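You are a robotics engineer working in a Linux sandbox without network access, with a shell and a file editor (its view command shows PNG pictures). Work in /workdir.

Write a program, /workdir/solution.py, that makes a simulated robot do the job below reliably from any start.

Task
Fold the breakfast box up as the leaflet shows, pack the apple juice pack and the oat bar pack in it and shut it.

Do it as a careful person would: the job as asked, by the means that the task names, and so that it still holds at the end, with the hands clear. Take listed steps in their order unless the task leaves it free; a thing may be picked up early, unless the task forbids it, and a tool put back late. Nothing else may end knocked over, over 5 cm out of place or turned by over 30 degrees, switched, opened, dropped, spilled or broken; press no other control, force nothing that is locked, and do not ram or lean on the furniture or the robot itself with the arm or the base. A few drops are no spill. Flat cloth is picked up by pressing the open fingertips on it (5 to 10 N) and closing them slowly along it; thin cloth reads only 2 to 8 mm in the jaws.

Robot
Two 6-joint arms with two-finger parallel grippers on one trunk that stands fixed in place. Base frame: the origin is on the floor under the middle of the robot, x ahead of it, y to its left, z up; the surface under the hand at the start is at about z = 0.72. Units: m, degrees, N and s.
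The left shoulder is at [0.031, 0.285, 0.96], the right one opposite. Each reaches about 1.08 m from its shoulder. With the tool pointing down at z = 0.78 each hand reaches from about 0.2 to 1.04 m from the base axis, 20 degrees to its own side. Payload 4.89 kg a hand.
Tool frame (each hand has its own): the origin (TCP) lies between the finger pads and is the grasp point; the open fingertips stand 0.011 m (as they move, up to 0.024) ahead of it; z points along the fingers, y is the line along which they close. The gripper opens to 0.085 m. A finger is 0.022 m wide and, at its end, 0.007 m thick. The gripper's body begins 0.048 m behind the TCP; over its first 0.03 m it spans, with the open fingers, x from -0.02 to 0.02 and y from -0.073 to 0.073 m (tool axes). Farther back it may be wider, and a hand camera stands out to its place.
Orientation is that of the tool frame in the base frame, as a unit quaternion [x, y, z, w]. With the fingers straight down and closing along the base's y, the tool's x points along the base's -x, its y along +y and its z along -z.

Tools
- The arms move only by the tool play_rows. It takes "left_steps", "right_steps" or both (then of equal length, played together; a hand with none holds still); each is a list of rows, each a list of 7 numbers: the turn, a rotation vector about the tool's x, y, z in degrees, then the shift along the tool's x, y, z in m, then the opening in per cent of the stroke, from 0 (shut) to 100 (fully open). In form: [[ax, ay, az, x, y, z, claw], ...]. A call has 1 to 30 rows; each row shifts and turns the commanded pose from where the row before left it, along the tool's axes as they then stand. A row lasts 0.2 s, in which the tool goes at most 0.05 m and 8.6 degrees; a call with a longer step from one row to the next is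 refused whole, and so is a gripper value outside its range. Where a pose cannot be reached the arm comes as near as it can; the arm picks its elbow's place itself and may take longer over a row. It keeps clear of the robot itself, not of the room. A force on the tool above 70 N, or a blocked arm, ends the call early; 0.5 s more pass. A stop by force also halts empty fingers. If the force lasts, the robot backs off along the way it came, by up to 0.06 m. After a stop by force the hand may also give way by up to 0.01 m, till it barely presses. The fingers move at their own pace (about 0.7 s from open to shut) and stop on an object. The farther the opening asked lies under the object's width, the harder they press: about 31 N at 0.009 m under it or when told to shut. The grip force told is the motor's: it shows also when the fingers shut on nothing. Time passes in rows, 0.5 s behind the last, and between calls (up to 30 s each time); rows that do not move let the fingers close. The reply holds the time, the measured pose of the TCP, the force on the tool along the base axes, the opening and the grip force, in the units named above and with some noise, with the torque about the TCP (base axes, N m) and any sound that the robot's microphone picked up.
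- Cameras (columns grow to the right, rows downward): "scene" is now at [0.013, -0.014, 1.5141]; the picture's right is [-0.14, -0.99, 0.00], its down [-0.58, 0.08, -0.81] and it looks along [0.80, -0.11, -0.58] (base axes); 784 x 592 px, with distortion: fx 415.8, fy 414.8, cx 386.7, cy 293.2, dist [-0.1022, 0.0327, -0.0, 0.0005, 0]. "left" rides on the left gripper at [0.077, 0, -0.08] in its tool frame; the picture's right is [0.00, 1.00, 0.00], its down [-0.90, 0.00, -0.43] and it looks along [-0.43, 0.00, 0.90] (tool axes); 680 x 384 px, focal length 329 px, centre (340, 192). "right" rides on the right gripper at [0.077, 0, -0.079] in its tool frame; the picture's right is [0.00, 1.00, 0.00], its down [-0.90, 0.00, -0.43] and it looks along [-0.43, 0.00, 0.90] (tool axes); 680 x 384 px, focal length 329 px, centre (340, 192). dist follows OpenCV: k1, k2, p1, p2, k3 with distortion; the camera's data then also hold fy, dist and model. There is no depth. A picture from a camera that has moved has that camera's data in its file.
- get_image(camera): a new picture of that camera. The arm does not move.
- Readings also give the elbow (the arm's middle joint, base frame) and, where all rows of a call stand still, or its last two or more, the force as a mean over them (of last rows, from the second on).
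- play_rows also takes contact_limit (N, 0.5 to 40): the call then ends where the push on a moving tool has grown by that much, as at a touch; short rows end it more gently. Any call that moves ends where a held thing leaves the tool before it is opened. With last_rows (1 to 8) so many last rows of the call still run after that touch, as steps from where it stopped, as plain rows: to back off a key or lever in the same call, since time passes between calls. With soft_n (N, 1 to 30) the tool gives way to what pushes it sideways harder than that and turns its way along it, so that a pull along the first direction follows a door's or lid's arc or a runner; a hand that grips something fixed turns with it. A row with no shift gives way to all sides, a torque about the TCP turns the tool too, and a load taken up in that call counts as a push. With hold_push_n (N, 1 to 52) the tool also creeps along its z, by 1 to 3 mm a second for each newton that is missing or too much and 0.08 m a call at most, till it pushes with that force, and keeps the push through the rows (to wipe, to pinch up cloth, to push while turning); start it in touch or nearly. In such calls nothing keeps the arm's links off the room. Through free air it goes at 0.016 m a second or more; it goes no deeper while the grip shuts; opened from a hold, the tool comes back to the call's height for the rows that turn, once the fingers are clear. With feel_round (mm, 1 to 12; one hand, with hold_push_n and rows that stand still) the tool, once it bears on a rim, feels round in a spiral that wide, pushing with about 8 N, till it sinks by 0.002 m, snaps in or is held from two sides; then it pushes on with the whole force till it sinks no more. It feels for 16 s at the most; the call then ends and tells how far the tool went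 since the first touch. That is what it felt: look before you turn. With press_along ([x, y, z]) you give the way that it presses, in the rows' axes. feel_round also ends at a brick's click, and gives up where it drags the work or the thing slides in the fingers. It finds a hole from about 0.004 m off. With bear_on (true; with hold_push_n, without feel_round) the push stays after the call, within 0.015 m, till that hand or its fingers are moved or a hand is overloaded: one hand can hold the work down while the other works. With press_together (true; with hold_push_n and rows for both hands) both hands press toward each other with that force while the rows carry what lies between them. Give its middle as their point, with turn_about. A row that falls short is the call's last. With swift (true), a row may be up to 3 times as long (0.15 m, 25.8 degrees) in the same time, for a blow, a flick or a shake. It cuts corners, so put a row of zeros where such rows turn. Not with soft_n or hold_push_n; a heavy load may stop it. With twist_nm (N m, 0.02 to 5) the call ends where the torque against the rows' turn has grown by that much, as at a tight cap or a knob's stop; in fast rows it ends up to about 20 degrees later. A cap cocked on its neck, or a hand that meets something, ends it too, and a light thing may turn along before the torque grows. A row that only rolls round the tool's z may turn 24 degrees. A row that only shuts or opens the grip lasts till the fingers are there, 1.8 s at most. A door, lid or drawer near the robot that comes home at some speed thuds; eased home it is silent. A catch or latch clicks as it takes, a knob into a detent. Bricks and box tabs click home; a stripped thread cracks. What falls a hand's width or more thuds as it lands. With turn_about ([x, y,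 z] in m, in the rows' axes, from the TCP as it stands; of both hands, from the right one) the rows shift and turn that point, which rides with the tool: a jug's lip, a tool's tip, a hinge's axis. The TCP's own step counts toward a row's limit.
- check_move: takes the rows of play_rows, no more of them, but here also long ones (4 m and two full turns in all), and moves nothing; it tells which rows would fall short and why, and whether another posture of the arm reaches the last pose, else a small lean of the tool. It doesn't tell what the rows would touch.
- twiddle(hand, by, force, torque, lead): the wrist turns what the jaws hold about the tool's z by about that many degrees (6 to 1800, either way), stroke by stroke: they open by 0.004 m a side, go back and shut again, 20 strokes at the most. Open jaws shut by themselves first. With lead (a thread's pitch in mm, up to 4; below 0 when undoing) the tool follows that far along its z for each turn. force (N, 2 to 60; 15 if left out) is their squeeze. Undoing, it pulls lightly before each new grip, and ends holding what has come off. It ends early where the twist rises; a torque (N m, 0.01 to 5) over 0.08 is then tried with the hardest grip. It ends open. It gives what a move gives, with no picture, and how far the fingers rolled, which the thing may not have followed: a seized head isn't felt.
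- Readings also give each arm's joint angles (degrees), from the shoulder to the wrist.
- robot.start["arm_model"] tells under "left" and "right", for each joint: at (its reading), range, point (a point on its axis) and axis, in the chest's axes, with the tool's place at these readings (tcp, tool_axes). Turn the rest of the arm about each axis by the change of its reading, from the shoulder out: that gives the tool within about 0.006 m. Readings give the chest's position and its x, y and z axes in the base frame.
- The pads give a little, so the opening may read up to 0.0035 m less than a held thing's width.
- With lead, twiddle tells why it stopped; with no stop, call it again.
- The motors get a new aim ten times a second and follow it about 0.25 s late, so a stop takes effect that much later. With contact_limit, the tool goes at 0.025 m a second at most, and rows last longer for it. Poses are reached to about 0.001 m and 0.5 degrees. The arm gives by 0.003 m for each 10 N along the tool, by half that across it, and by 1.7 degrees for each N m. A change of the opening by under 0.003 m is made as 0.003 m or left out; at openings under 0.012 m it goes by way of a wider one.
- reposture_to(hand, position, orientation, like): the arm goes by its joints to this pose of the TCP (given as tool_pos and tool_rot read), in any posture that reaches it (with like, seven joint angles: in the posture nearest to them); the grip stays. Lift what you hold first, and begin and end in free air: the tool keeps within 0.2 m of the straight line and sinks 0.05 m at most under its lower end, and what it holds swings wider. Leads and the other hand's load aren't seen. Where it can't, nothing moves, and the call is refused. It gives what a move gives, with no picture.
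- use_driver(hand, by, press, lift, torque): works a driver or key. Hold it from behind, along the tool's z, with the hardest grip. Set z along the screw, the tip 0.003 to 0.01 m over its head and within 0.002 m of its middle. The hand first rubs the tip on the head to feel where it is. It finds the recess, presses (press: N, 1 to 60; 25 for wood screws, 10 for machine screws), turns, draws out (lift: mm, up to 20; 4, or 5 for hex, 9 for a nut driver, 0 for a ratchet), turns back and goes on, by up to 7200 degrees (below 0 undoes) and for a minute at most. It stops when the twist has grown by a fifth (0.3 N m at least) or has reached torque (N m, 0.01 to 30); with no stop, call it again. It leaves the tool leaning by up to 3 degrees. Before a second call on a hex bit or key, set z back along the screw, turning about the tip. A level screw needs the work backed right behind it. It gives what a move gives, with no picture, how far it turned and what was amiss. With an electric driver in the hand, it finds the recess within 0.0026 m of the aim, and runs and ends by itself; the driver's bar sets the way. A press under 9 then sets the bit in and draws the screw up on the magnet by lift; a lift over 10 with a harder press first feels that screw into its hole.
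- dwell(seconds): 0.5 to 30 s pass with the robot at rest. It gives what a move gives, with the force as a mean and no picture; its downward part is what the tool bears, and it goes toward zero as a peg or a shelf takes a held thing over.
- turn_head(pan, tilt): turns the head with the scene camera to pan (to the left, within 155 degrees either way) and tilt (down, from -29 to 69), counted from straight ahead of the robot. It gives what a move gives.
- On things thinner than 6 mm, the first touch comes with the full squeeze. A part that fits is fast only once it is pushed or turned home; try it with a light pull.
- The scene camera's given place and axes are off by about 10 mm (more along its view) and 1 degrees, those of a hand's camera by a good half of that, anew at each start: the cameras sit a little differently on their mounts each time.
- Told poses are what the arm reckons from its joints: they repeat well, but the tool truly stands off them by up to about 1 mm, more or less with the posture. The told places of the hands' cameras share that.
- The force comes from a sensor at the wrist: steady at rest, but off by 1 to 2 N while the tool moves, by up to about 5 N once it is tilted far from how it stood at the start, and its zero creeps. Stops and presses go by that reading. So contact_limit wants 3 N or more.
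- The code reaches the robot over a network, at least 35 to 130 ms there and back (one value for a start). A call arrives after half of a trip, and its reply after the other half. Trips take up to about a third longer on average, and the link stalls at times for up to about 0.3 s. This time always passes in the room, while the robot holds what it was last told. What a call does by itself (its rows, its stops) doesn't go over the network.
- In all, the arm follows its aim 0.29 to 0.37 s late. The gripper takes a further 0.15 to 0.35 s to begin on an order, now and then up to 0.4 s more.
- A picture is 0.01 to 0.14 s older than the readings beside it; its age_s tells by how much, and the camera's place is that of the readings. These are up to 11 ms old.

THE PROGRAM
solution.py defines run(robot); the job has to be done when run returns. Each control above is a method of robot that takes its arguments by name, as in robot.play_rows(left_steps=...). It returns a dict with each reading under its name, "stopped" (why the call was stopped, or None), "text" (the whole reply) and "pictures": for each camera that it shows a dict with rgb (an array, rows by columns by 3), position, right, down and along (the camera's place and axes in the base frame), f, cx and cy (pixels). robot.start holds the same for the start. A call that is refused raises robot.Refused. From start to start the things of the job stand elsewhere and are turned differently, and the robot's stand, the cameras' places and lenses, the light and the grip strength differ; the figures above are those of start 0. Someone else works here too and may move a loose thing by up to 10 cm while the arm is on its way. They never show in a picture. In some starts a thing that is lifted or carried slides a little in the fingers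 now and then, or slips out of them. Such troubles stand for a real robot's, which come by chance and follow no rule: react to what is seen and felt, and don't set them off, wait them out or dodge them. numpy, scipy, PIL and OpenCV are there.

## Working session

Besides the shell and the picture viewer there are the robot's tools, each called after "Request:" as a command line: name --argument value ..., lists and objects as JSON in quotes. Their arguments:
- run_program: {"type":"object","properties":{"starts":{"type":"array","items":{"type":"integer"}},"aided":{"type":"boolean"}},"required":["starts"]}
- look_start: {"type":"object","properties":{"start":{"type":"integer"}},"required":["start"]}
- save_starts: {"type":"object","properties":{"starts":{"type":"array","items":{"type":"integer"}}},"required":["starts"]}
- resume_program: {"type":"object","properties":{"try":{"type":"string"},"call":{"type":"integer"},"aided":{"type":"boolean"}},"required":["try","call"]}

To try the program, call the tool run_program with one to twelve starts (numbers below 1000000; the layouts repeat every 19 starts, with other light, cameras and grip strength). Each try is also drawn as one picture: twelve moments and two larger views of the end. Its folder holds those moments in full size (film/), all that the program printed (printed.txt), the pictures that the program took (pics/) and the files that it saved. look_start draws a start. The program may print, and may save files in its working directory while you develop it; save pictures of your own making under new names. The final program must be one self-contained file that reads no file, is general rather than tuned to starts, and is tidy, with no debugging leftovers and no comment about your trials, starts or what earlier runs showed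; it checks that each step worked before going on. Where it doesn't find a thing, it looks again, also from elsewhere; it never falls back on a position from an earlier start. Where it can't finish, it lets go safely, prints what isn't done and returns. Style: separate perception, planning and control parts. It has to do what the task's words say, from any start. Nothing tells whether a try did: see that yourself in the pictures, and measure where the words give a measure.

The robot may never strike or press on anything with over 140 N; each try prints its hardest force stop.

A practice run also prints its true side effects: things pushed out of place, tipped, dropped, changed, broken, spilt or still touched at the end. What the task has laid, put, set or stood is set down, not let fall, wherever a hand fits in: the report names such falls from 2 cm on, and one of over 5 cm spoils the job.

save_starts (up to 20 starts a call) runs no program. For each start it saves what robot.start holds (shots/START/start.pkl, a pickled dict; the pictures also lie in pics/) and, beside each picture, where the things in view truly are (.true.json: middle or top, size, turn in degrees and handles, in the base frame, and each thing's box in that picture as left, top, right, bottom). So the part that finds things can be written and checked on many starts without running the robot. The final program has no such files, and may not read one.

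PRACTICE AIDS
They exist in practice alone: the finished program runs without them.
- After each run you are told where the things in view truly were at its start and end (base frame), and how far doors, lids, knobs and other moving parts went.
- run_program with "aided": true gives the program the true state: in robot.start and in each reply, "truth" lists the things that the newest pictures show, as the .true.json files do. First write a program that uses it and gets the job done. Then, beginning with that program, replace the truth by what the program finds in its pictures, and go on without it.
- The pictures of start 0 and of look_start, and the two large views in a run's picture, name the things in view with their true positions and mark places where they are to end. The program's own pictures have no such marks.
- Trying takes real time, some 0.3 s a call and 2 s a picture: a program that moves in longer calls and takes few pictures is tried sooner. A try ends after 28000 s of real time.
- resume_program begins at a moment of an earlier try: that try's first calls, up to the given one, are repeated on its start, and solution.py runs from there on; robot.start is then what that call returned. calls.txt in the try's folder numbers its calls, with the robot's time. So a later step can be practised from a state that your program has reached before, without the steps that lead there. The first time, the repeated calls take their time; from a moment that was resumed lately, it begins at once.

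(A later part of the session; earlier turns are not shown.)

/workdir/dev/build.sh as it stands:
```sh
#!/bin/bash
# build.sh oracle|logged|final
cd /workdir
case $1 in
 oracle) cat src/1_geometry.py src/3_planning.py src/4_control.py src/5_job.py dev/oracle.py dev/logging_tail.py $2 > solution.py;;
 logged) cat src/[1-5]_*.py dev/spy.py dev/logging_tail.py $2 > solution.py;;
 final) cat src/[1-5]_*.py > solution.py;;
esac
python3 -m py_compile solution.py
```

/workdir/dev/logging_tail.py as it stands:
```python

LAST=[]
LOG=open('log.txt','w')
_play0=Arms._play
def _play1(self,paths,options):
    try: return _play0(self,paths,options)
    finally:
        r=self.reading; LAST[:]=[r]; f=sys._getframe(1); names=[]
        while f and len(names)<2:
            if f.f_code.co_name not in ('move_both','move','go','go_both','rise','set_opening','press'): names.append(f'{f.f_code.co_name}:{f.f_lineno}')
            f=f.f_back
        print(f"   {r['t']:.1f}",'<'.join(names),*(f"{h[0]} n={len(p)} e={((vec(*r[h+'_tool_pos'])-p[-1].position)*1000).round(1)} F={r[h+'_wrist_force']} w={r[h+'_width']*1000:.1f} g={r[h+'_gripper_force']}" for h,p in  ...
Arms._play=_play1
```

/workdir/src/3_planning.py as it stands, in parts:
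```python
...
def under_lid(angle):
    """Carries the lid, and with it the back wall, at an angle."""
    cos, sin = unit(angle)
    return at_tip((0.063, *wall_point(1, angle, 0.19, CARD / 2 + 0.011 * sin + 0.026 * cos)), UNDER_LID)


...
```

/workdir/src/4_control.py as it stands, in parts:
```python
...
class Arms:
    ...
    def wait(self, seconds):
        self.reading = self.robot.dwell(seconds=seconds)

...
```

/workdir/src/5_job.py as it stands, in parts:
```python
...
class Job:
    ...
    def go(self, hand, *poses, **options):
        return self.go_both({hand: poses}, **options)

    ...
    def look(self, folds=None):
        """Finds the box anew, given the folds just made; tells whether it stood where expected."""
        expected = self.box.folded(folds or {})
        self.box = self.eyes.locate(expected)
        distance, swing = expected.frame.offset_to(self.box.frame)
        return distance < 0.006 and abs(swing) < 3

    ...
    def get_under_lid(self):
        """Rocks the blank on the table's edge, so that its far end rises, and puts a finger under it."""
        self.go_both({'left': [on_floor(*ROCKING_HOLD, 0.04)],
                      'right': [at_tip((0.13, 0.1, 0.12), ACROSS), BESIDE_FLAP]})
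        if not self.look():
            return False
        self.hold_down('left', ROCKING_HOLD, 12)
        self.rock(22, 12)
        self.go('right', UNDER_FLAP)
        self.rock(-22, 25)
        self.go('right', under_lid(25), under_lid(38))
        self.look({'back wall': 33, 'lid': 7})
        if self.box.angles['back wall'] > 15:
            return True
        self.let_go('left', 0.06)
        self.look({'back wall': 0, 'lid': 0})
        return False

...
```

Request:
run_program --starts '[18,16,1]' --aided true

```text
start 18: the program ran to its end; ended at 84 s after 80 calls; force stops 0; side effects: none; picture: runs/051_start18/film.png
truly, at the start (base frame, m): breakfast box middle [0.541, 0.041, 0.721], turned -93.0 degrees; apple juice pack middle [0.752, 0.25, 0.736], turned -72.0 degrees; breakfast box inside top [0.545, 0.041, 0.723], turned -93.0 degrees; oat bar pack middle [0.789, -0.306, 0.729], turned 107.0 degrees; breakfast box right inner wall middle [0.528, -0.162, 0.721], turned to 0.0 degrees (shut 90.0, open 0.0); breakfast box right wall top middle [0.531, -0.125, 0.721], turned to 0.0 degrees (shut 90.0, open 0.0); breakfast box right outer wall middle [0.533, -0.087, 0.721], turned to -0.0 degrees (shut 90.0, open 0.0); breakfast box right back ear middle [0.626, -0.081, 0.721], turned to 0.0 degrees (shut 90.0, open 0.0); breakfast box right lid wing middle [0.719, -0.078, 0.721], turned to 0.0 degrees (shut 90.0, open 0.0); breakfast box left wall top middle [0.551, 0.207, 0.721], turned to 0.0 degrees (shut 90.0, open 0.0); breakfast box left outer wall middle [0.549, 0.169, 0.721], turned to -0.0 degrees (shut 90.0, open 0.0); breakfast box left inner wall middle [0.553, 0.244, 0.721], turned to 0.0 degrees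 (shut 90.0, open 0.0); breakfast box right front ear middle [0.442, -0.069, 0.721], turned to -0.0 degrees (shut 90.0, open 0.0); breakfast box left front ear middle [0.456, 0.163, 0.721], turned to -0.0 degrees (shut 90.0, open 0.0); breakfast box left back ear middle [0.64, 0.152, 0.721], turned to 0.0 degrees (shut 90.0, open 0.0); breakfast box front wall middle [0.448, 0.047, 0.721], turned to 0.0 degrees (shut 90.0, open 0.0)
truly, at the end (base frame, m): breakfast box middle [0.418, 0.004, 0.728], turned -86.0 degrees; apple juice pack middle [0.752, 0.25, 0.736], turned -72.0 degrees; breakfast box inside top [0.423, 0.005, 0.729], turned -86.0 degrees; oat bar pack middle [0.789, -0.306, 0.729], turned 107.0 degrees; green hopper middle [0.59, 0.515, 0.767], turned -83.0 degrees; hopper lid middle [0.485, 0.5, 0.733], turned -80.0 degrees; breakfast box left inner wall middle [0.404, 0.207, 0.728], turned to -0.0 degrees (shut 90.0, open 0.0); breakfast box right inner wall middle [0.433, -0.198, 0.728], turned to -0.1 degrees (shut 90.0, open 0.0); paddle wheel middle [0.481, 0.603, 0.738], turned 8.0 degrees; breakfast box left wall top middle [0.406, 0.17, 0.728], turned to 0.0 degrees (shut 90.0, open 0.0); breakfast box right wall top middle [0.431, -0.161, 0.728], turned to -0.0 degrees (shut 90.0, open 0.0); chute middle [0.58, 0.62, 0.762], turned -85.0 degrees; breakfast box left outer wall middle [0.409, 0.132, 0.728], turned to -0.0 degrees (shut 90.0, open 0.0); breakfast box left back ear middle [0.502, 0.127, 0.722], turned to -0.0 degrees (shut 90.0, open 0.0); breakfast box right outer wall middle [0.428, -0.123, 0.728], turned to -0.0 degrees (shut 90.0, open 0.0); breakfast box right back ear middle [0.519, -0.105, 0.722], turned to -0.0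 degrees (shut 90.0, open 0.0)
truly, parts that move: breakfast box right inner wall turns from 90 (shut) to 0 (open) degrees: 0 at the start, -0.1 to 0 on the way, -0.1 at the end; breakfast box right wall top turns from 90 (shut) to 0 (open) degrees: 0 at the start, 0 to 0.1 on the way, -0 at the end; breakfast box right outer wall turns from 90 (shut) to 0 (open) degrees: -0 at the start, -0 to -0 on the way, -0 at the end; breakfast box right back ear turns from 90 (shut) to 0 (open) degrees: 0 at the start, 0 to 0 on the way, -0 at the end; breakfast box right lid wing turns from 90 (shut) to 0 (open) degrees: 0 at the start, 0 to 0 on the way, 0 at the end; breakfast box left wall top turns from 90 (shut) to 0 (open) degrees: 0 at the start, 0 to 0.1 on the way, 0 at the end; breakfast box left outer wall turns from 90 (shut) to 0 (open) degrees: -0 at the start, -0 to -0 on the way, -0 at the end; breakfast box left inner wall turns from 90 (shut) to 0 (open) degrees: 0 at the start, 0 to 0 on the way, -0 at the end
Gave up while folding the back wall: the back wall stands at 6 degrees.
Not done: folding the back wall, folding the front wall, folding the ears in, folding the side walls, packing the oat bar, packing the apple juice, folding the wings of the lid, shutting the lid.

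start 16: the program ran to its end; ended at 130 s after 103 calls; force stops 0; side effects: none; picture: runs/051_start16/film.png
truly, at the start (base frame, m): breakfast box middle [0.664, -0.155, 0.721], turned -67.0 degrees; apple juice pack middle [0.812, 0.211, 0.736], turned -124.0 degrees; breakfast box inside top [0.668, -0.153, 0.723], turned -67.0 degrees; oat bar pack middle [0.963, -0.402, 0.729], turned -71.0 degrees; green hopper middle [0.74, 0.365, 0.767], turned -83.0 degrees; hopper lid middle [0.635, 0.35, 0.733], turned -80.0 degrees; breakfast box right front ear middle [0.625, -0.298, 0.721], turned to -0.0 degrees (shut 90.0, open 0.0); breakfast box left inner wall middle [0.584, 0.032, 0.721], turned to 0.0 degrees (shut 90.0, open 0.0); breakfast box left wall top middle [0.599, -0.002, 0.721], turned to 0.0 degrees (shut 90.0, open 0.0); breakfast box front wall middle [0.579, -0.191, 0.721], turned to 0.0 degrees (shut 90.0, open 0.0); breakfast box left back ear middle [0.703, -0.011, 0.721], turned to 0.0 degrees (shut 90.0, open 0.0); breakfast box left outer wall middle [0.614, -0.037, 0.721], turned to -0.0 degrees (shut 90.0, open 0.0); breakfast box left lid wing middle [0.792, 0.018, 0.721], turned to 0.0 degrees (shut 90.0, open 0.0); breakfast box right outer wall middle [0.715, -0.272, 0.721], turned to -0.0 degrees (shut 90.0, open 0.0); breakfast box right wall top middle [0.73, -0.307, 0.721], turned to 0.0 degrees (shut 90.0, open 0.0); paddle wheel middle [0.631, 0.453, 0.738], turned 8.0 degrees
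truly, at the end (base frame, m): breakfast box middle [0.569, 0.003, 0.727], turned -86.0 degrees; apple juice pack middle [0.837, 0.235, 0.736], turned -124.0 degrees; breakfast box inside top [0.573, 0.004, 0.728], turned -86.0 degrees; oat bar pack middle [0.963, -0.402, 0.729], turned -71.0 degrees; paddle wheel middle [0.631, 0.453, 0.738], turned 8.0 degrees; hopper lid middle [0.635, 0.35, 0.733], turned -80.0 degrees; breakfast box left inner wall middle [0.555, 0.206, 0.727], turned to -0.0 degrees (shut 90.0, open 0.0); breakfast box right inner wall middle [0.584, -0.199, 0.727], turned to -0.1 degrees (shut 90.0, open 0.0); breakfast box left wall top middle [0.557, 0.169, 0.727], turned to 0.0 degrees (shut 90.0, open 0.0); green hopper middle [0.74, 0.365, 0.767], turned -83.0 degrees; chute middle [0.73, 0.47, 0.762], turned -85.0 degrees; breakfast box right wall top middle [0.581, -0.162, 0.727], turned to -0.0 degrees (shut 90.0, open 0.0); breakfast box right front ear middle [0.486, -0.119, 0.735], turned to 0.0 degrees (shut 90.0, open 0.0); breakfast box left front ear middle [0.469, 0.113, 0.735], turned to 0.0 degrees (shut 90.0, open 0.0); breakfast box left outer wall middle [0.56, 0.131, 0.727], turned to 0.1 degrees (shut 90.0, open 0.0); breakfast box right outer wall middle [0.578, -0.124, 0.727], turned to 0.0 degrees (shut 90.0, open 0.0)
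truly, parts that move: breakfast box right front ear turns from 90 (shut) to 0 (open) degrees: -0 at the start, -0 to -0 on the way, 0 at the end; breakfast box left inner wall turns from 90 (shut) to 0 (open) degrees: 0 at the start, 0 to 0 on the way, -0 at the end; breakfast box left wall top turns from 90 (shut) to 0 (open) degrees: 0 at the start, 0 to 0.1 on the way, 0 at the end; breakfast box front wall turns from 90 (shut) to 0 (open) degrees: 0 at the start, 0 to 0 on the way, 0 at the end; breakfast box left back ear turns from 90 (shut) to 0 (open) degrees: 0 at the start, 0 to 0 on the way, -0 at the end; breakfast box left outer wall turns from 90 (shut) to 0 (open) degrees: -0 at the start, -0 to 0.1 on the way, 0.1 at the end; breakfast box left lid wing turns from 90 (shut) to 0 (open) degrees: 0 at the start, 0 to 0 on the way, 0 at the end; breakfast box right outer wall turns from 90 (shut) to 0 (open) degrees: -0 at the start, -0 to -0 on the way, 0 at the end
Gave up while folding the back wall: the back wall stands at 5 degrees.
Not done: folding the back wall, folding the front wall, folding the ears in, folding the side walls, packing the oat bar, packing the apple juice, folding the wings of the lid, shutting the lid.

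start 1: the program ran to its end; ended at 109 s after 101 calls; force stops 0; side effects: none; picture: runs/051_start1/film.png
truly, at the start (base frame, m): breakfast box middle [0.774, -0.029, 0.721], turned 152.0 degrees; apple juice pack middle [0.794, 0.243, 0.736], turned 140.0 degrees; breakfast box inside top [0.772, -0.033, 0.723], turned 152.0 degrees; oat bar pack middle [0.883, -0.34, 0.729], turned 172.0 degrees; breakfast box tuck flap middle [0.645, -0.27, 0.721], turned to -0.0 degrees (shut 90.0, open 0.0); breakfast box right inner wall middle [0.595, 0.067, 0.721], turned to 0.0 degrees (shut 90.0, open 0.0); breakfast box right front ear middle [0.715, 0.107, 0.721], turned to -0.0 degrees (shut 90.0, open 0.0); breakfast box right wall top middle [0.628, 0.049, 0.721], turned to 0.0 degrees (shut 90.0, open 0.0); breakfast box right outer wall middle [0.661, 0.031, 0.721], turned to -0.0 degrees (shut 90.0, open 0.0); breakfast box lid middle [0.687, -0.193, 0.721], turned to -0.0 degrees (shut 90.0, open 0.0); breakfast box left lid wing middle [0.782, -0.244, 0.721], turned to 0.0 degrees (shut 90.0, open 0.0); hopper lid middle [0.635, 0.4, 0.733], turned -80.0 degrees; breakfast box right lid wing middle [0.592, -0.142, 0.721], turned to 0.0 degrees (shut 90.0, open 0.0); green hopper middle [0.74, 0.415, 0.767], turned -83.0 degrees; breakfast box front wall middle [0.818, 0.053, 0.721], turned to 0.0 degrees (shut 90.0, open 0.0); breakfast box right back ear middle [0.628, -0.055, 0.721], turned to 0.0 degrees (shut 90.0, open 0.0)
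truly, at the end (base frame, m): breakfast box middle [0.571, 0.004, 0.728], turned -87.0 degrees; apple juice pack middle [0.794, 0.243, 0.736], turned 140.0 degrees; breakfast box inside top [0.575, 0.005, 0.729], turned -87.0 degrees; oat bar pack middle [0.883, -0.34, 0.729], turned 172.0 degrees; hopper lid middle [0.635, 0.4, 0.733], turned -80.0 degrees; paddle wheel middle [0.631, 0.503, 0.738], turned 8.0 degrees; breakfast box left inner wall middle [0.559, 0.207, 0.728], turned to -0.0 degrees (shut 90.0, open 0.0); breakfast box right inner wall middle [0.583, -0.198, 0.728], turned to -0.1 degrees (shut 90.0, open 0.0); breakfast box left wall top middle [0.561, 0.17, 0.728], turned to 0.0 degrees (shut 90.0, open 0.0); green hopper middle [0.74, 0.415, 0.767], turned -83.0 degrees; breakfast box right wall top middle [0.581, -0.161, 0.728], turned to -0.1 degrees (shut 90.0, open 0.0); breakfast box right front ear middle [0.486, -0.117, 0.737], turned to 0.0 degrees (shut 90.0, open 0.0); breakfast box left front ear middle [0.473, 0.115, 0.737], turned to 0.0 degrees (shut 90.0, open 0.0); chute middle [0.73, 0.52, 0.762], turned -85.0 degrees; breakfast box left outer wall middle [0.563, 0.132, 0.728], turned to 0.0 degrees (shut 90.0, open 0.0); breakfast box right outer wall middle [0.578, -0.123, 0.728], turned to 0.1 degrees (shut 90.0, open 0.0)
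truly, parts that move: breakfast box tuck flap turns from 90 (shut) to 0 (open) degrees: -0 at the start, -0 to 0.1 on the way, 0.1 at the end; breakfast box right inner wall turns from 90 (shut) to 0 (open) degrees: 0 at the start, -0.1 to 0 on the way, -0.1 at the end; breakfast box right front ear turns from 90 (shut) to 0 (open) degrees: -0 at the start, -0 to -0 on the way, 0 at the end; breakfast box right wall top turns from 90 (shut) to 0 (open) degrees: 0 at the start, -0.1 to 0.1 on the way, -0.1 at the end; breakfast box right outer wall turns from 90 (shut) to 0 (open) degrees: -0 at the start, -0 to 0.1 on the way, 0.1 at the end; breakfast box lid turns from 90 (shut) to 0 (open) degrees: -0 at the start, -0.1 to 10.6 on the way, 0.1 at the end; breakfast box left lid wing turns from 90 (shut) to 0 (open) degrees: 0 at the start, 0 to 0.1 on the way, 0.1 at the end; breakfast box right lid wing turns from 90 (shut) to 0 (open) degrees: 0 at the start, 0 to 0.1 on the way, -0 at the end
Gave up while folding the back wall: the back wall stands at 5 degrees.
Not done: folding the back wall, folding the front wall, folding the ears in, folding the side walls, packing the oat bar, packing the apple juice, folding the wings of the lid, shutting the lid.
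```

```bash
cd /workdir; cut -c1-210 runs/051_start1/log.txt | tail -62
```

```text
   7.8 survey:921<run:1216 l n=8 e=[ 0.1  0.8 -1.4] F=[-0.8, 0.4, 0.6] w=85.2 g=0.0 r n=8 e=[ 0.3 -0.3 -1.6] F=[-0.5, -0.5, 0.1] w=85.2 g=0.1  
8 run 0.7741 -0.0291 151.8 
   11.0 survey:921<run:1216 l n=11 e=[0.2 0.1 0.5] F=[-0.6, -0.1, 0.7] w=85.2 g=0.0 r n=11 e=[-0.2 -0.3  0.3] F=[-0.2, -0.3, 0.2] w=85.2 g=0.2  
11 run 0.7741 -0.0291 151.8 
   14.4 survey:921<run:1216 l n=12 e=[-0.2 -0.5 -0.1] F=[-0.6, -0.6, 0.4] w=85.2 g=0.0 r n=12 e=[-0.5 -0.1  0. ] F=[0.3, -2.0, 0.9] w=85.2 g=0.1  
14 run 0.7741 -0.0291 151.8 
   16.0 park:845<survey:923 l n=3 e=[ 0.1 -0.1  0.3] F=[-1.3, 0.1, -0.2] w=85.2 g=0.1  
   17.3 park:845<survey:923 r n=3 e=[0.5 0.  0.9] F=[0.5, -2.5, 0.5] w=85.2 g=0.0  
   19.7 park:846<survey:923 l n=8 e=[-0.5 -0.2 -1.7] F=[0.0, 0.0, 0.1] w=85.2 g=0.0 r n=8 e=[-1.1  0.5 -0.6] F=[0.4, 0.1, -0.4] w=85.2 g=0.0  
   23.5 drag_blank:889<fold_back_wall:938 l n=13 e=[-1.3  1.  -3.5] F=[-0.6, 0.4, -0.5] w=0.0 g=17.8 r n=13 e=[-0.7  0.3 -0.5] F=[0.0, -0.5, 0.7] w=0.0 g=17.8  
24 drag_blank 0.7740 -0.0290 151.8 
   24.8 slide:870<drag_blank:891 l n=1 e=[0.5 0.3 0.5] F=[-0.3, -0.1, 0.2] w=0.0 g=17.9 r n=1 e=[ 0.2  0.3 -0.2] F=[-0.2, -0.5, 0.1] w=0.0 g=17.4  
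   26.3 slide:871<drag_blank:891 l n=4 e=[0.  0.1 2.9] F=[-1.9, 1.1, 5.6] w=0.0 g=13.1 r n=4 e=[ 0.5 -1.   3.2] F=[-1.8, -0.4, 9.3] w=0.0 g=13.0  
   30.3 slide:873<drag_blank:891 l n=16 e=[1.5 0.4 2.9] F=[2.0, 0.7, 6.1] w=0.0 g=13.0 r n=16 e=[ 0.2 -1.9  3.2] F=[-2.9, -3.0, 8.8] w=0.0 g=13.1  
   31.2 slide:875<drag_blank:891 l n=1 e=[ 0.1  0.  -0.7] F=[-0.8, -0.3, 0.1] w=0.0 g=17.4 r n=1 e=[ 0.3 -0.7 -0.6] F=[0.1, -0.2, 0.1] w=0.0 g=17.5  
31 slide 0.7340 -0.0120 -177.1 
   33.4 drag_blank:889<fold_back_wall:938 l n=6 e=[-0.  -0.3  0.2] F=[-1.2, 0.3, 0.1] w=0.0 g=18.3 r n=6 e=[ 0.1 -0.1  0.7] F=[0.2, -0.6, 0.3] w=0.0 g=17.2  
33 drag_blank 0.7340 -0.0118 -176.9 
   34.6 slide:870<drag_blank:891 l n=1 e=[-0.1  0.7 -0.6] F=[-0.9, 0.1, 0.1] w=0.0 g=17.6 r n=1 e=[0.2 0.2 0.7] F=[0.2, -0.4, 0.7] w=0.0 g=17.3  
   36.2 slide:871<drag_blank:891 l n=4 e=[ 0.2 -0.   2.7] F=[-1.4, 0.6, 4.0] w=0.0 g=12.7 r n=4 e=[-0.   0.1  3.1] F=[-1.6, -1.9, 9.1] w=0.0 g=13.3  
   39.9 slide:873<drag_blank:891 l n=15 e=[ 2.  -0.4  2.9] F=[2.6, 1.0, 7.9] w=0.0 g=12.9 r n=15 e=[-0.8 -0.7  3.2] F=[-2.1, -2.0, 6.6] w=0.0 g=13.2  
   41.1 slide:875<drag_blank:891 l n=2 e=[-0.  -0.5 -2. ] F=[0.2, 0.4, -0.5] w=0.0 g=17.6 r n=2 e=[-1.  -0.1 -0.3] F=[0.5, -0.5, -0.3] w=0.0 g=17.1  
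41 slide 0.6703 -0.0011 -135.3 
   43.2 drag_blank:889<fold_back_wall:938 l n=6 e=[-0.  -0.5  0.9] F=[-0.6, 0.3, 0.5] w=0.0 g=17.4 r n=6 e=[ 0.6 -0.1  0.5] F=[0.1, -0.6, 0.4] w=0.0 g=17.3  
43 drag_blank 0.6704 -0.0011 -135.3 
   44.4 slide:870<drag_blank:891 l n=1 e=[0.2 0.5 0. ] F=[-0.9, 0.1, 0.4] w=0.0 g=18.0 r n=1 e=[-0.3 -0.2  0.2] F=[0.1, 0.1, 0.4] w=0.0 g=17.8  
   46.0 slide:871<drag_blank:891 l n=4 e=[-0.2 -0.5  2.9] F=[-2.0, 0.2, 5.5] w=0.0 g=13.3 r n=4 e=[-0.2 -0.2  3.2] F=[-2.3, -0.9, 9.4] w=0.0 g=13.0  
   49.7 slide:873<drag_blank:891 l n=15 e=[3.8 0.3 2.7] F=[4.6, -0.2, 13.4] w=0.0 g=13.0 r n=15 e=[ 0.4 -0.9  3.2] F=[0.3, -3.6, 8.6] w=0.0 g=13.0  
   50.6 slide:875<drag_blank:891 l n=1 e=[ 0.1  1.4 -4.2] F=[-0.4, -0.3, 0.0] w=0.0 g=18.5 r n=1 e=[-0.3  0.2 -0.1] F=[-0.6, -0.6, -0.8] w=0.0 g=17.4  
51 slide 0.5924 0.0043 -93.3 
   52.6 drag_blank:889<fold_back_wall:938 l n=5 e=[ 0.4 -0.2  0.2] F=[-1.0, 0.0, 0.2] w=0.0 g=17.8 r n=5 e=[-0.2  0.5 -0.4] F=[0.7, -0.4, 0.1] w=0.0 g=17.3  
53 drag_blank 0.5923 0.0043 -93.4 
   53.8 slide:870<drag_blank:891 l n=1 e=[-0.3  0.2  0.1] F=[-1.0, -0.3, 0.3] w=0.0 g=17.3 r n=1 e=[ 0.3 -0.3  0.6] F=[0.6, -0.3, 0.0] w=0.0 g=17.2  
   55.4 slide:871<drag_blank:891 l n=4 e=[ 0.3 -0.4  2.8] F=[-2.1, 0.9, 7.3] w=0.0 g=13.1 r n=4 e=[0.  0.3 3. ] F=[-1.4, -1.1, 8.5] w=0.0 g=12.9  
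   56.7 slide:873<drag_blank:891 l n=3 e=[1.8 0.2 3. ] F=[3.1, 1.5, 6.2] w=0.0 g=12.9 r n=3 e=[-0.3  1.3  3.2] F=[-0.9, 1.7, 7.4] w=0.0 g=13.4  
   57.8 slide:875<drag_blank:891 l n=2 e=[ 0.5 -0.1 -0.2] F=[-0.5, 0.6, 0.1] w=0.0 g=17.9 r n=2 e=[-0.4  0.4  0.2] F=[0.4, -0.2, -0.4] w=0.0 g=17.8  
58 slide 0.5880 0.0007 -90.4 
   61.2 get_under_lid:955<fold_back_wall:939 l n=12 e=[-0.2 -0.6 -0.7] F=[-0.7, 0.5, 0.7] w=42.4 g=0.0 r n=12 e=[-0.2 -0.5 -0.6] F=[0.1, -3.6, 2.3] w=0.0 g=17.6  
61 get_under_lid 0.5879 0.0006 -90.5 
   62.4 hold_down:855<get_under_lid:959 l n=1 e=[0.  0.5 0.5] F=[-0.6, 0.3, 0.2] w=42.4 g=0.0  
   63.7 hold_down:856<get_under_lid:959 l n=3 e=[-0.3 -0.5  2. ] F=[-2.1, 2.1, 6.1] w=42.4 g=0.6  
   65.3 bear_on:860<hold_down:857 l n=4 e=[ 0.  -0.5  1.7] F=[-3.4, 2.4, 10.9] w=43.2 g=1.5  
   67.2 rock:974<get_under_lid:960 l n=6 e=[-0.   0.4 -1. ] F=[-3.9, 2.2, 13.1] w=44.0 g=3.0  
   68.3 get_under_lid:961<fold_back_wall:939 r n=2 e=[ 0.   0.3 -0.1] F=[0.3, -3.6, 1.8] w=0.0 g=17.7  
   71.0 rock:974<get_under_lid:962 l n=6 e=[ 3.3 -0.5  0.3] F=[-2.2, 4.0, 22.8] w=45.6 g=8.1  
   72.3 get_under_lid:963<fold_back_wall:939 r n=3 e=[-0.1 -0.6  0.2] F=[-0.3, -4.7, 0.1] w=0.0 g=17.7  
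72 get_under_lid 0.5882 0.0007 -90.3 bw=24 l=11
   74.2 let_go:866<fold_back_wall:943 l n=1 e=[ -1.1   0.  -10.5] F=[-1.3, 0.4, -0.4] w=48.0 g=0.1  
   77.3 fold_back_wall:944<run:1216 l n=12 e=[ 0.   0.3 -0.2] F=[-1.1, 1.4, 1.9] w=51.2 g=0.0  
   78.3 hold_down:855<fold_back_wall:945 l n=1 e=[-0.4 -0.3  0.2] F=[-1.1, 1.1, 2.0] w=51.2 g=0.0  
   79.6 hold_down:856<fold_back_wall:945 l n=3 e=[-0.1 -0.1  2. ] F=[-1.5, 0.0, 5.6] w=51.2 g=0.3  
   82.0 bear_on:860<hold_down:857 l n=4 e=[ 0.7 -0.3 -1.8] F=[-3.5, 1.4, 25.1] w=53.6 g=6.2  
82 fold_back_wall 0.5704 0.0043 -86.6 bw=5
   88.6 fold_back_wall:947<run:1216 r n=28 e=[-0.1 -0.2  0.4] F=[-2.1, -0.4, 2.0] w=0.0 g=16.9  
   89.9 overfold:979<fold_back_wall:948 r n=3 e=[-0.2 -0.2 -0.7] F=[-2.0, -0.7, 1.1] w=0.0 g=17.2  
   100.3 fold_back_wall:949<run:1216 r n=19 e=[ 0.1 -0.1  0.8] F=[0.5, -2.1, 1.0] w=0.0 g=17.9  
100 fold_back_wall 0.5706 0.0041 -86.6 bw=5
   102.2 let_go:866<withdraw:1207 l n=1 e=[-0.3  0.2 -9.9] F=[-1.8, 0.5, 1.4] w=56.4 g=0.0  
   103.1 let_go:866<withdraw:1207 r n=1 e=[ 0.1  0.1 -0.5] F=[-0.3, -1.9, 0.4] w=0.0 g=17.4  
   105.1 park:845<withdraw:1208 l n=6 e=[-0.2  0.1  0. ] F=[-1.5, 1.0, 1.6] w=56.4 g=0.1  
   106.2 park:845<withdraw:1208 r n=2 e=[-0.3 -0.1  0.5] F=[0.4, -1.6, 0.7] w=0.0 g=17.3  
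   108.9 park:846<withdraw:1208 l n=10 e=[ 0.8  0.2 -0.6] F=[-1.0, -0.1, 0.2] w=85.2 g=0.0 r n=10 e=[ 0.5  0.  -0.6] F=[0.1, -0.3, -0.1] w=85.2 g=0.0  
```

```bash
cd /workdir; python3 - <<'E'
p='src/5_job.py'; s=open(p).read()
s=s.replace('''        self.go('right', under_lid(25), under_lid(38))
        self.look({'back wall': 33, 'lid': 7})
''','''        self.go('right', *(under_lid(angle) for angle in (25, 38, 50, 65, 80)), step=0.03)
        self.arms.wait(3)
        self.go('right', *(under_lid(angle) for angle in (65, 50, 35)))
        self.look({'back wall': 38, 'lid': 3})
''')
s=s.replace('''"""Rocks the blank on the table's edge, so that its far end rises, and puts a finger under it."""''','''"""Rocks the blank on the table's edge to get a finger under its far end, and bends that end up."""''')
open(p,'w').write(s)
E
dev/build.sh oracle
```

```text
(no output)
```

Request:
run_program --starts '[18,16]' --aided true

```text
start 18: the program ran to its end; ended at 99 s after 84 calls; force stops 0; side effects: none; picture: runs/052_start18/film.png
truly, at the start (base frame, m): breakfast box middle [0.541, 0.041, 0.721], turned -93.0 degrees; apple juice pack middle [0.752, 0.25, 0.736], turned -72.0 degrees; breakfast box inside top [0.545, 0.041, 0.723], turned -93.0 degrees; oat bar pack middle [0.789, -0.306, 0.729], turned 107.0 degrees; breakfast box right inner wall middle [0.528, -0.162, 0.721], turned to 0.0 degrees (shut 90.0, open 0.0); breakfast box right wall top middle [0.531, -0.125, 0.721], turned to 0.0 degrees (shut 90.0, open 0.0); breakfast box right outer wall middle [0.533, -0.087, 0.721], turned to -0.0 degrees (shut 90.0, open 0.0); breakfast box right back ear middle [0.626, -0.081, 0.721], turned to 0.0 degrees (shut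 90.0, open 0.0); breakfast box right lid wing middle [0.719, -0.078, 0.721], turned to 0.0 degrees (shut 90.0, open 0.0); breakfast box left wall top middle [0.551, 0.207, 0.721], turned to 0.0 degrees (shut 90.0, open 0.0); breakfast box left outer wall middle [0.549, 0.169, 0.721], turned to -0.0 degrees (shut 90.0, open 0.0); breakfast box left inner wall middle [0.553, 0.244, 0.721], turned to 0.0 degrees (shut 90.0, open 0.0); breakfast box right front ear middle [0.442, -0.069, 0.721], turned to -0.0 degrees (shut 90.0, open 0.0); breakfast box left front ear middle [0.456, 0.163, 0.721], turned to -0.0 degrees (shut 90.0, open 0.0); breakfast box left back ear middle [0.64, 0.152, 0.721], turned to 0.0 degrees (shut 90.0, open 0.0); breakfast box front wall middle [0.448, 0.047, 0.721], turned to 0.0 degrees (shut 90.0, open 0.0)
truly, at the end (base frame, m): breakfast box middle [0.439, 0.001, 0.721], turned -90.0 degrees; apple juice pack middle [0.752, 0.25, 0.736], turned -72.0 degrees; breakfast box inside top [0.443, 0.001, 0.723], turned -90.0 degrees; oat bar pack middle [0.789, -0.306, 0.729], turned 107.0 degrees; green hopper middle [0.59, 0.515, 0.767], turned -83.0 degrees; hopper lid middle [0.485, 0.5, 0.733], turned -80.0 degrees; breakfast box left lid wing middle [0.532, 0.109, 0.839], turned to 0.0 degrees (shut 90.0, open 0.0); breakfast box right lid wing middle [0.531, -0.107, 0.839], turned to 0.0 degrees (shut 90.0, open 0.0); breakfast box right inner wall middle [0.439, -0.202, 0.722], turned to -0.0 degrees (shut 90.0, open 0.0); breakfast box left inner wall middle [0.44, 0.204, 0.722], turned to 0.0 degrees (shut 90.0, open 0.0); paddle wheel middle [0.481, 0.603, 0.738], turned 8.0 degrees; breakfast box left wall top middle [0.44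, 0.167, 0.722], turned to 0.1 degrees (shut 90.0, open 0.0); breakfast box right wall top middle [0.439, -0.165, 0.722], turned to 0.1 degrees (shut 90.0, open 0.0); chute middle [0.58, 0.62, 0.762], turned -85.0 degrees; breakfast box right back ear middle [0.514, -0.11, 0.754], turned to -36.2 degrees (shut 90.0, open 0.0); breakfast box left back ear middle [0.516, 0.111, 0.754], turned to -40.0 degrees (shut 90.0, open 0.0)
truly, parts that move: breakfast box right inner wall turns from 90 (shut) to 0 (open) degrees: 0 at the start, 0 to 0 on the way, -0 at the end; breakfast box right wall top turns from 90 (shut) to 0 (open) degrees: 0 at the start, 0 to 0.1 on the way, 0.1 at the end; breakfast box right outer wall turns from 90 (shut) to 0 (open) degrees: -0 at the start, -0 to -0 on the way, 0 at the end; breakfast box right back ear turns from 90 (shut) to 0 (open) degrees: 0 at the start, -64.9 to 0 on the way, -36.2 at the end; breakfast box right lid wing turns from 90 (shut) to 0 (open) degrees: 0 at the start, 0 to 0 on the way, 0 at the end; breakfast box left wall top turns from 90 (shut) to 0 (open) degrees: 0 at the start, 0 to 0.1 on the way, 0.1 at the end; breakfast box left outer wall turns from 90 (shut) to 0 (open) degrees: -0 at the start, -0 to -0 on the way, 0 at the end; breakfast box left inner wall turns from 90 (shut) to 0 (open) degrees: 0 at the start, 0 to 0 on the way, 0 at the end
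Gave up while folding the front wall: an arm could not reach its pose.
Not done: folding the front wall, folding the ears in, folding the side walls, packing the oat bar, packing the apple juice, folding the wings of the lid, shutting the lid.

start 16: the program ran to its end; ended at 441 s after 290 calls; force stops 0; side effects: oat bar pack was let fall 4 cm into its place; picture: runs/052_start16/film.png
truly, at the start (base frame, m): breakfast box middle [0.664, -0.155, 0.721], turned -67.0 degrees; apple juice pack middle [0.812, 0.211, 0.736], turned -124.0 degrees; breakfast box inside top [0.668, -0.153, 0.723], turned -67.0 degrees; oat bar pack middle [0.963, -0.402, 0.729], turned -71.0 degrees; green hopper middle [0.74, 0.365, 0.767], turned -83.0 degrees; hopper lid middle [0.635, 0.35, 0.733], turned -80.0 degrees; breakfast box right front ear middle [0.625, -0.298, 0.721], turned to -0.0 degrees (shut 90.0, open 0.0); breakfast box left inner wall middle [0.584, 0.032, 0.721], turned to 0.0 degrees (shut 90.0, open 0.0); breakfast box left wall top middle [0.599, -0.002, 0.721], turned to 0.0 degrees (shut 90.0, open 0.0); breakfast box front wall middle [0.579, -0.191, 0.721], turned to 0.0 degrees (shut 90.0, open 0.0); breakfast box left back ear middle [0.703, -0.011, 0.721], turned to 0.0 degrees (shut 90.0, open 0.0); breakfast box left outer wall middle [0.614, -0.037, 0.721], turned to -0.0 degrees (shut 90.0, open 0.0); breakfast box left lid wing middle [0.792, 0.018, 0.721], turned to 0.0 degrees (shut 90.0, open 0.0); breakfast box right outer wall middle [0.715, -0.272, 0.721], turned to -0.0 degrees (shut 90.0, open 0.0); breakfast box right wall top middle [0.73, -0.307, 0.721], turned to 0.0 degrees (shut 90.0, open 0.0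); paddle wheel middle [0.631, 0.453, 0.738], turned 8.0 degrees
truly, at the end (base frame, m): breakfast box middle [0.637, -0.001, 0.721], turned -91.0 degrees; apple juice pack middle [0.837, 0.236, 0.736], turned -124.0 degrees; breakfast box inside top [0.641, -0.001, 0.723], turned -91.0 degrees; oat bar pack middle [0.965, -0.398, 0.729], turned -69.0 degrees; paddle wheel middle [0.631, 0.453, 0.738], turned 8.0 degrees; hopper lid middle [0.635, 0.35, 0.733], turned -80.0 degrees; green hopper middle [0.74, 0.365, 0.767], turned -83.0 degrees; chute middle [0.73, 0.47, 0.762], turned -85.0 degrees; leaflet middle [1.132, -0.087, 0.853], turned -93.0 degrees; breakfast box right lid wing middle [0.726, -0.11, 0.839], turned to 0.0 degrees (shut 90.0, open 0.0); breakfast box left wall top middle [0.638, 0.089, 0.79], turned to 91.3 degrees (shut 90.0, open 0.0); breakfast box left front ear middle [0.605, 0.089, 0.754], turned to 89.5 degrees (shut 90.0, open 0.0); breakfast box left lid wing middle [0.728, 0.106, 0.839], turned to -0.0 degrees (shut 90.0, open 0.0); breakfast box left outer wall middle [0.638, 0.092, 0.756], turned to 89.6 degrees (shut 90.0, open 0.0); breakfast box left inner wall middle [0.638, 0.085, 0.756], turned to 88.2 degrees (shut 90.0, open 0.0); breakfast box tuck flap middle [0.775, -0.003, 0.912], turned to 0.2 degrees (shut 90.0, open 0.0)
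truly, parts that move: breakfast box right front ear turns from 90 (shut) to 0 (open) degrees: -0 at the start, -68.2 to 152.8 on the way, 89.5 at the end; breakfast box left inner wall turns from 90 (shut) to 0 (open) degrees: 0 at the start, 0 to 109.7 on the way, 88.2 at the end; breakfast box left wall top turns from 90 (shut) to 0 (open) degrees: 0 at the start, 0 to 98.9 on the way, 91.3 at the end; breakfast box front wall turns from 90 (shut) to 0 (open) degrees: 0 at the start, 0 to 158.1 on the way, 90.6 at the end; breakfast box left back ear turns from 90 (shut) to 0 (open) degrees: 0 at the start, -71.8 to 149.7 on the way, 89.5 at the end; breakfast box left outer wall turns from 90 (shut) to 0 (open) degrees: -0 at the start, -0 to 90.4 on the way, 89.6 at the end; breakfast box left lid wing turns from 90 (shut) to 0 (open) degrees: 0 at the start, 0 to 0 on the way, -0 at the end; breakfast box right outer wall turns from 90 (shut) to 0 (open) degrees: -0 at the start, -0 to 90.3 on the way, 89.6 at the end
Gave up while packing the oat bar: the oat bar pack cannot be picked up.
Not done: packing the oat bar, packing the apple juice, folding the wings of the lid, shutting the lid.
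```

```bash
cd /workdir; grep -n "short" runs/052_start18/log.txt | cut -c1-520; grep -v "^   " runs/052_start16/log.txt | cut -c1-160 | tail -24; grep "pick_up\|press_tabs" runs/052_start16/log.txt | cut -c1-200 | tail -36
```

```text
52:   90.7 fold_front_wall:993<run:1218 r n=29 e=[-135.8  -21.    15.8] F=[-1.7, 1.7, 1.6] w=0.0 g=23.5   right hand out of reach, approached as far as the arm can: row 10 (row 10: the arm would meet the robot's body; short by 0.012 m and 0.0 degrees)
49 drag_blank 0.6644 -0.1546 -66.9 
58 slide 0.5851 -0.0022 -89.0 
60 drag_blank 0.5850 -0.0022 -88.9 
65 slide 0.5871 -0.0008 -89.7 
69 get_under_lid 0.5871 -0.0008 -89.7 
88 get_under_lid 0.5871 -0.0009 -89.5 bw=33 l=1
98 fold_back_wall 0.5869 -0.0005 -89.5 bw=33 l=1
123 fold_back_wall 0.5863 -0.0007 -89.5 bw=90 lbe=-40 l=-32 rbe=-36
131 fold_front_wall 0.5867 -0.0006 -89.5 bw=88 lbe=-40 l=-32 rbe=-36
151 fold_front_wall 0.5902 -0.0010 -88.1 bw=87 fw=93 lbe=-40 lfe=-37 l=-33 rbe=-36
159 slide 0.5793 -0.0000 -89.8 bw=86 fw=93 lbe=-40 lfe=-37 l=-33 rbe=-36 rfe=-37
164 fold_ears 0.5797 -0.0004 -89.8 bw=86 fw=93 lbe=-40 lfe=-37 l=-33 rbe=-36 rfe=-37
192 fold_ear_pair 0.5808 -0.0002 -89.2 bw=83 fw=85 lbe=-40 lfe=-37 l=-33 rbe=86 rfe=89
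199 reach 0.5808 -0.0002 -89.1 bw=83 fw=85 lbe=-40 lfe=-37 l=-33 rbe=86 rfe=89
205 change_holder 0.5807 -0.0003 -89.1 bw=83 fw=85 lbe=-40 lfe=-37 l=-33 rbe=86 rfe=89
233 fold_ear_pair 0.5810 0.0000 -89.3 bw=83 fw=86 lbe=87 lfe=88 l=-33 rbe=86 rfe=89
261 fold_side_wall 0.5810 0.0001 -89.3 bw=90 fw=91 lbe=87 lfe=88 l=-33 rbe=86 rfe=89
296 fold_side_wall 0.5830 -0.0002 -90.0 bw=90 fw=91 lbe=90 lfe=90 liw=88 low=90 lwt=91 l=-33 rbe=86 rfe=89
304 reach 0.5830 -0.0001 -90.0 bw=90 fw=91 lbe=90 lfe=90 liw=88 low=90 lwt=91 l=-33 rbe=86 rfe=89
311 slide 0.5792 -0.0007 -89.8 bw=90 fw=91 lbe=90 lfe=90 liw=88 low=90 lwt=91 l=-33 rbe=86 rfe=89
319 change_holder 0.5791 -0.0007 -89.8 bw=90 fw=91 lbe=90 lfe=90 liw=88 low=90 lwt=91 l=-33 rbe=86 rfe=89
338 fold_side_wall 0.5793 -0.0008 -89.8 bw=91 fw=91 lbe=90 lfe=90 liw=88 low=90 lwt=91 l=-33 rbe=86 rfe=89
372 fold_side_wall 0.5810 -0.0003 -89.4 bw=90 fw=91 lbe=90 lfe=90 liw=88 low=90 lwt=91 l=-33 rbe=90 rfe=90 riw=92 row=90 rwt=88
383 slide 0.6370 -0.0011 -90.6 bw=90 fw=91 lbe=90 lfe=90 liw=88 low=90 lwt=91 l=-34 rbe=90 rfe=90 riw=92 row=90 rwt=88
   285.7 press_tabs_home:1061<fold_side_wall:1053 l n=3 e=[-0.1 -0.1  0.6] F=[0.8, -2.2, 3.9] w=9.5 g=23.5  
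   288.5 press_tabs_home:1064<fold_side_wall:1053 l n=10 e=[-1.6 -0.2 12.6] F=[-6.8, 1.2, 34.3] w=9.5 g=7.0 click, click 
   289.9 press_tabs_home:1067<fold_side_wall:1053 l n=3 e=[-1.9 -0.1 -1.3] F=[-3.3, -2.9, 4.7] w=9.5 g=6.9  
   292.3 press_tabs_home:1068<fold_side_wall:1053 l n=4 e=[-2.1 -0.  -0.9] F=[-2.5, -0.3, 2.3] w=26.0 g=0.0  
   293.7 press_tabs_home:1069<fold_side_wall:1053 l n=3 e=[ 1.3  1.2 -0.6] F=[-0.5, -0.1, 0.0] w=26.0 g=0.1  
   362.9 press_tabs_home:1061<fold_side_wall:1053 r n=3 e=[ 0.1 -0.1  1.1] F=[-0.8, 0.5, 7.0] w=9.2 g=12.2  
   365.7 press_tabs_home:1064<fold_side_wall:1053 r n=10 e=[ 0.9 -0.1 13.3] F=[-4.0, -1.8, 33.0] w=9.5 g=12.9 click, click 
   367.1 press_tabs_home:1067<fold_side_wall:1053 r n=3 e=[ 0.8 -0.2 -0.7] F=[1.4, 2.4, 1.6] w=9.2 g=12.5  
   369.1 press_tabs_home:1068<fold_side_wall:1053 r n=4 e=[-0.3 -0.6  0.1] F=[0.0, 0.3, 3.5] w=25.7 g=0.1  
   370.5 press_tabs_home:1069<fold_side_wall:1053 r n=3 e=[-0.4 -0.1 -0.8] F=[-0.8, 0.3, 0.5] w=25.7 g=0.1  
   395.0 pick_up:1087<put_in_box:1126 r n=17 e=[ 0.7 -1.3  1.6] F=[-0.1, 0.7, 1.2] w=64.4 g=0.1  
   396.3 pick_up:1093<put_in_box:1126 r n=2 e=[-0.5 -0.1  0.2] F=[0.3, 0.8, 0.6] w=64.4 g=0.2  
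   397.9 pick_up:1094<put_in_box:1126 r n=4 e=[ 0.3 -0.6  0.2] F=[0.6, 0.9, 0.7] w=64.4 g=0.0  
   400.4 pick_up:1095<put_in_box:1126 r n=4 e=[ 0.8  0.2 -0.3] F=[-0.1, 0.2, 0.1] w=37.6 g=0.0  stopped in row 4 (right hand): the held thing left the tool; the commanded pose is now the measured one
   401.4 pick_up:1095<put_in_box:1126 r n=1 e=[-0.1  0.4 -0.2] F=[0.5, 1.2, -0.8] w=35.2 g=0.9  
   402.8 pick_up:1096<put_in_box:1126 r n=3 e=[-0.1 -0.5 -0.3] F=[0.5, 0.8, -0.9] w=35.2 g=1.1  
   404.8 pick_up:1087<put_in_box:1126 r n=6 e=[0.5 0.5 1.5] F=[0.1, 0.5, 0.4] w=63.9 g=0.0  
   406.1 pick_up:1093<put_in_box:1126 r n=2 e=[-0.3 -0.3 -0.9] F=[-0.1, 0.4, 1.4] w=63.9 g=0.0  
   407.5 pick_up:1094<put_in_box:1126 r n=3 e=[-0.3 -0.1  0.6] F=[-0.5, 0.9, 0.6] w=63.9 g=0.1  
   409.6 pick_up:1095<put_in_box:1126 r n=4 e=[ 0.   0.  -0.4] F=[-0.3, 1.3, 0.5] w=35.5 g=0.4  
   411.0 pick_up:1096<put_in_box:1126 r n=3 e=[ 0.2 -0.2 -0.4] F=[0.1, 1.1, -0.5] w=35.2 g=0.1  
   413.0 pick_up:1087<put_in_box:1126 r n=6 e=[-0.1 -0.2  0.4] F=[0.4, 0.2, -0.3] w=63.9 g=0.1  
   414.3 pick_up:1093<put_in_box:1126 r n=2 e=[-0.6  0.5  0.4] F=[1.1, 1.0, 0.9] w=63.9 g=0.1  
   415.9 pick_up:1094<put_in_box:1126 r n=4 e=[ 0.5  0.2 -0.3] F=[0.9, 0.3, 0.6] w=63.9 g=0.1  
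   417.9 pick_up:1095<put_in_box:1126 r n=4 e=[ 0.   0.  -0.2] F=[1.1, 0.2, 0.5] w=35.2 g=0.5  
   419.2 pick_up:1096<put_in_box:1126 r n=3 e=[-0.3 -0.7  0.2] F=[0.5, 0.6, 0.1] w=35.2 g=0.0  
   421.3 pick_up:1087<put_in_box:1126 r n=6 e=[0.4 0.4 0.2] F=[0.4, 0.6, 0.6] w=63.9 g=0.1  
   422.6 pick_up:1093<put_in_box:1126 r n=2 e=[-0.2 -0.4 -0.6] F=[0.2, 0.4, 0.1] w=63.9 g=0.0  
   424.0 pick_up:1094<put_in_box:1126 r n=3 e=[ 0.1 -0.4  0.3] F=[-0.4, 0.6, 1.1] w=63.9 g=0.0  
   426.2 pick_up:1095<put_in_box:1126 r n=4 e=[0.1 0.1 0. ] F=[-0.1, 1.0, 1.1] w=35.5 g=0.8  
   427.6 pick_up:1096<put_in_box:1126 r n=3 e=[-0.1  0.7 -0.8] F=[0.3, 0.3, 0.2] w=35.2 g=0.0  
   429.6 pick_up:1087<put_in_box:1126 r n=6 e=[ 0.8 -0.2  1. ] F=[0.0, 1.1, 0.5] w=63.9 g=0.1  
   430.9 pick_up:1093<put_in_box:1126 r n=2 e=[-0.4  0.2  0.5] F=[0.0, 1.3, -0.2] w=63.9 g=0.1  
   432.5 pick_up:1094<put_in_box:1126 r n=4 e=[-0.3 -0.6 -0.8] F=[-0.5, 0.8, 0.1] w=63.9 g=0.1  
   434.4 pick_up:1095<put_in_box:1126 r n=4 e=[-0.1  0.1  0.2] F=[0.4, 0.7, 0.7] w=35.5 g=1.1  
   435.8 pick_up:1096<put_in_box:1126 r n=3 e=[ 0.2  0.5 -0.7] F=[0.0, 0.4, -0.5] w=35.2 g=0.1  
```

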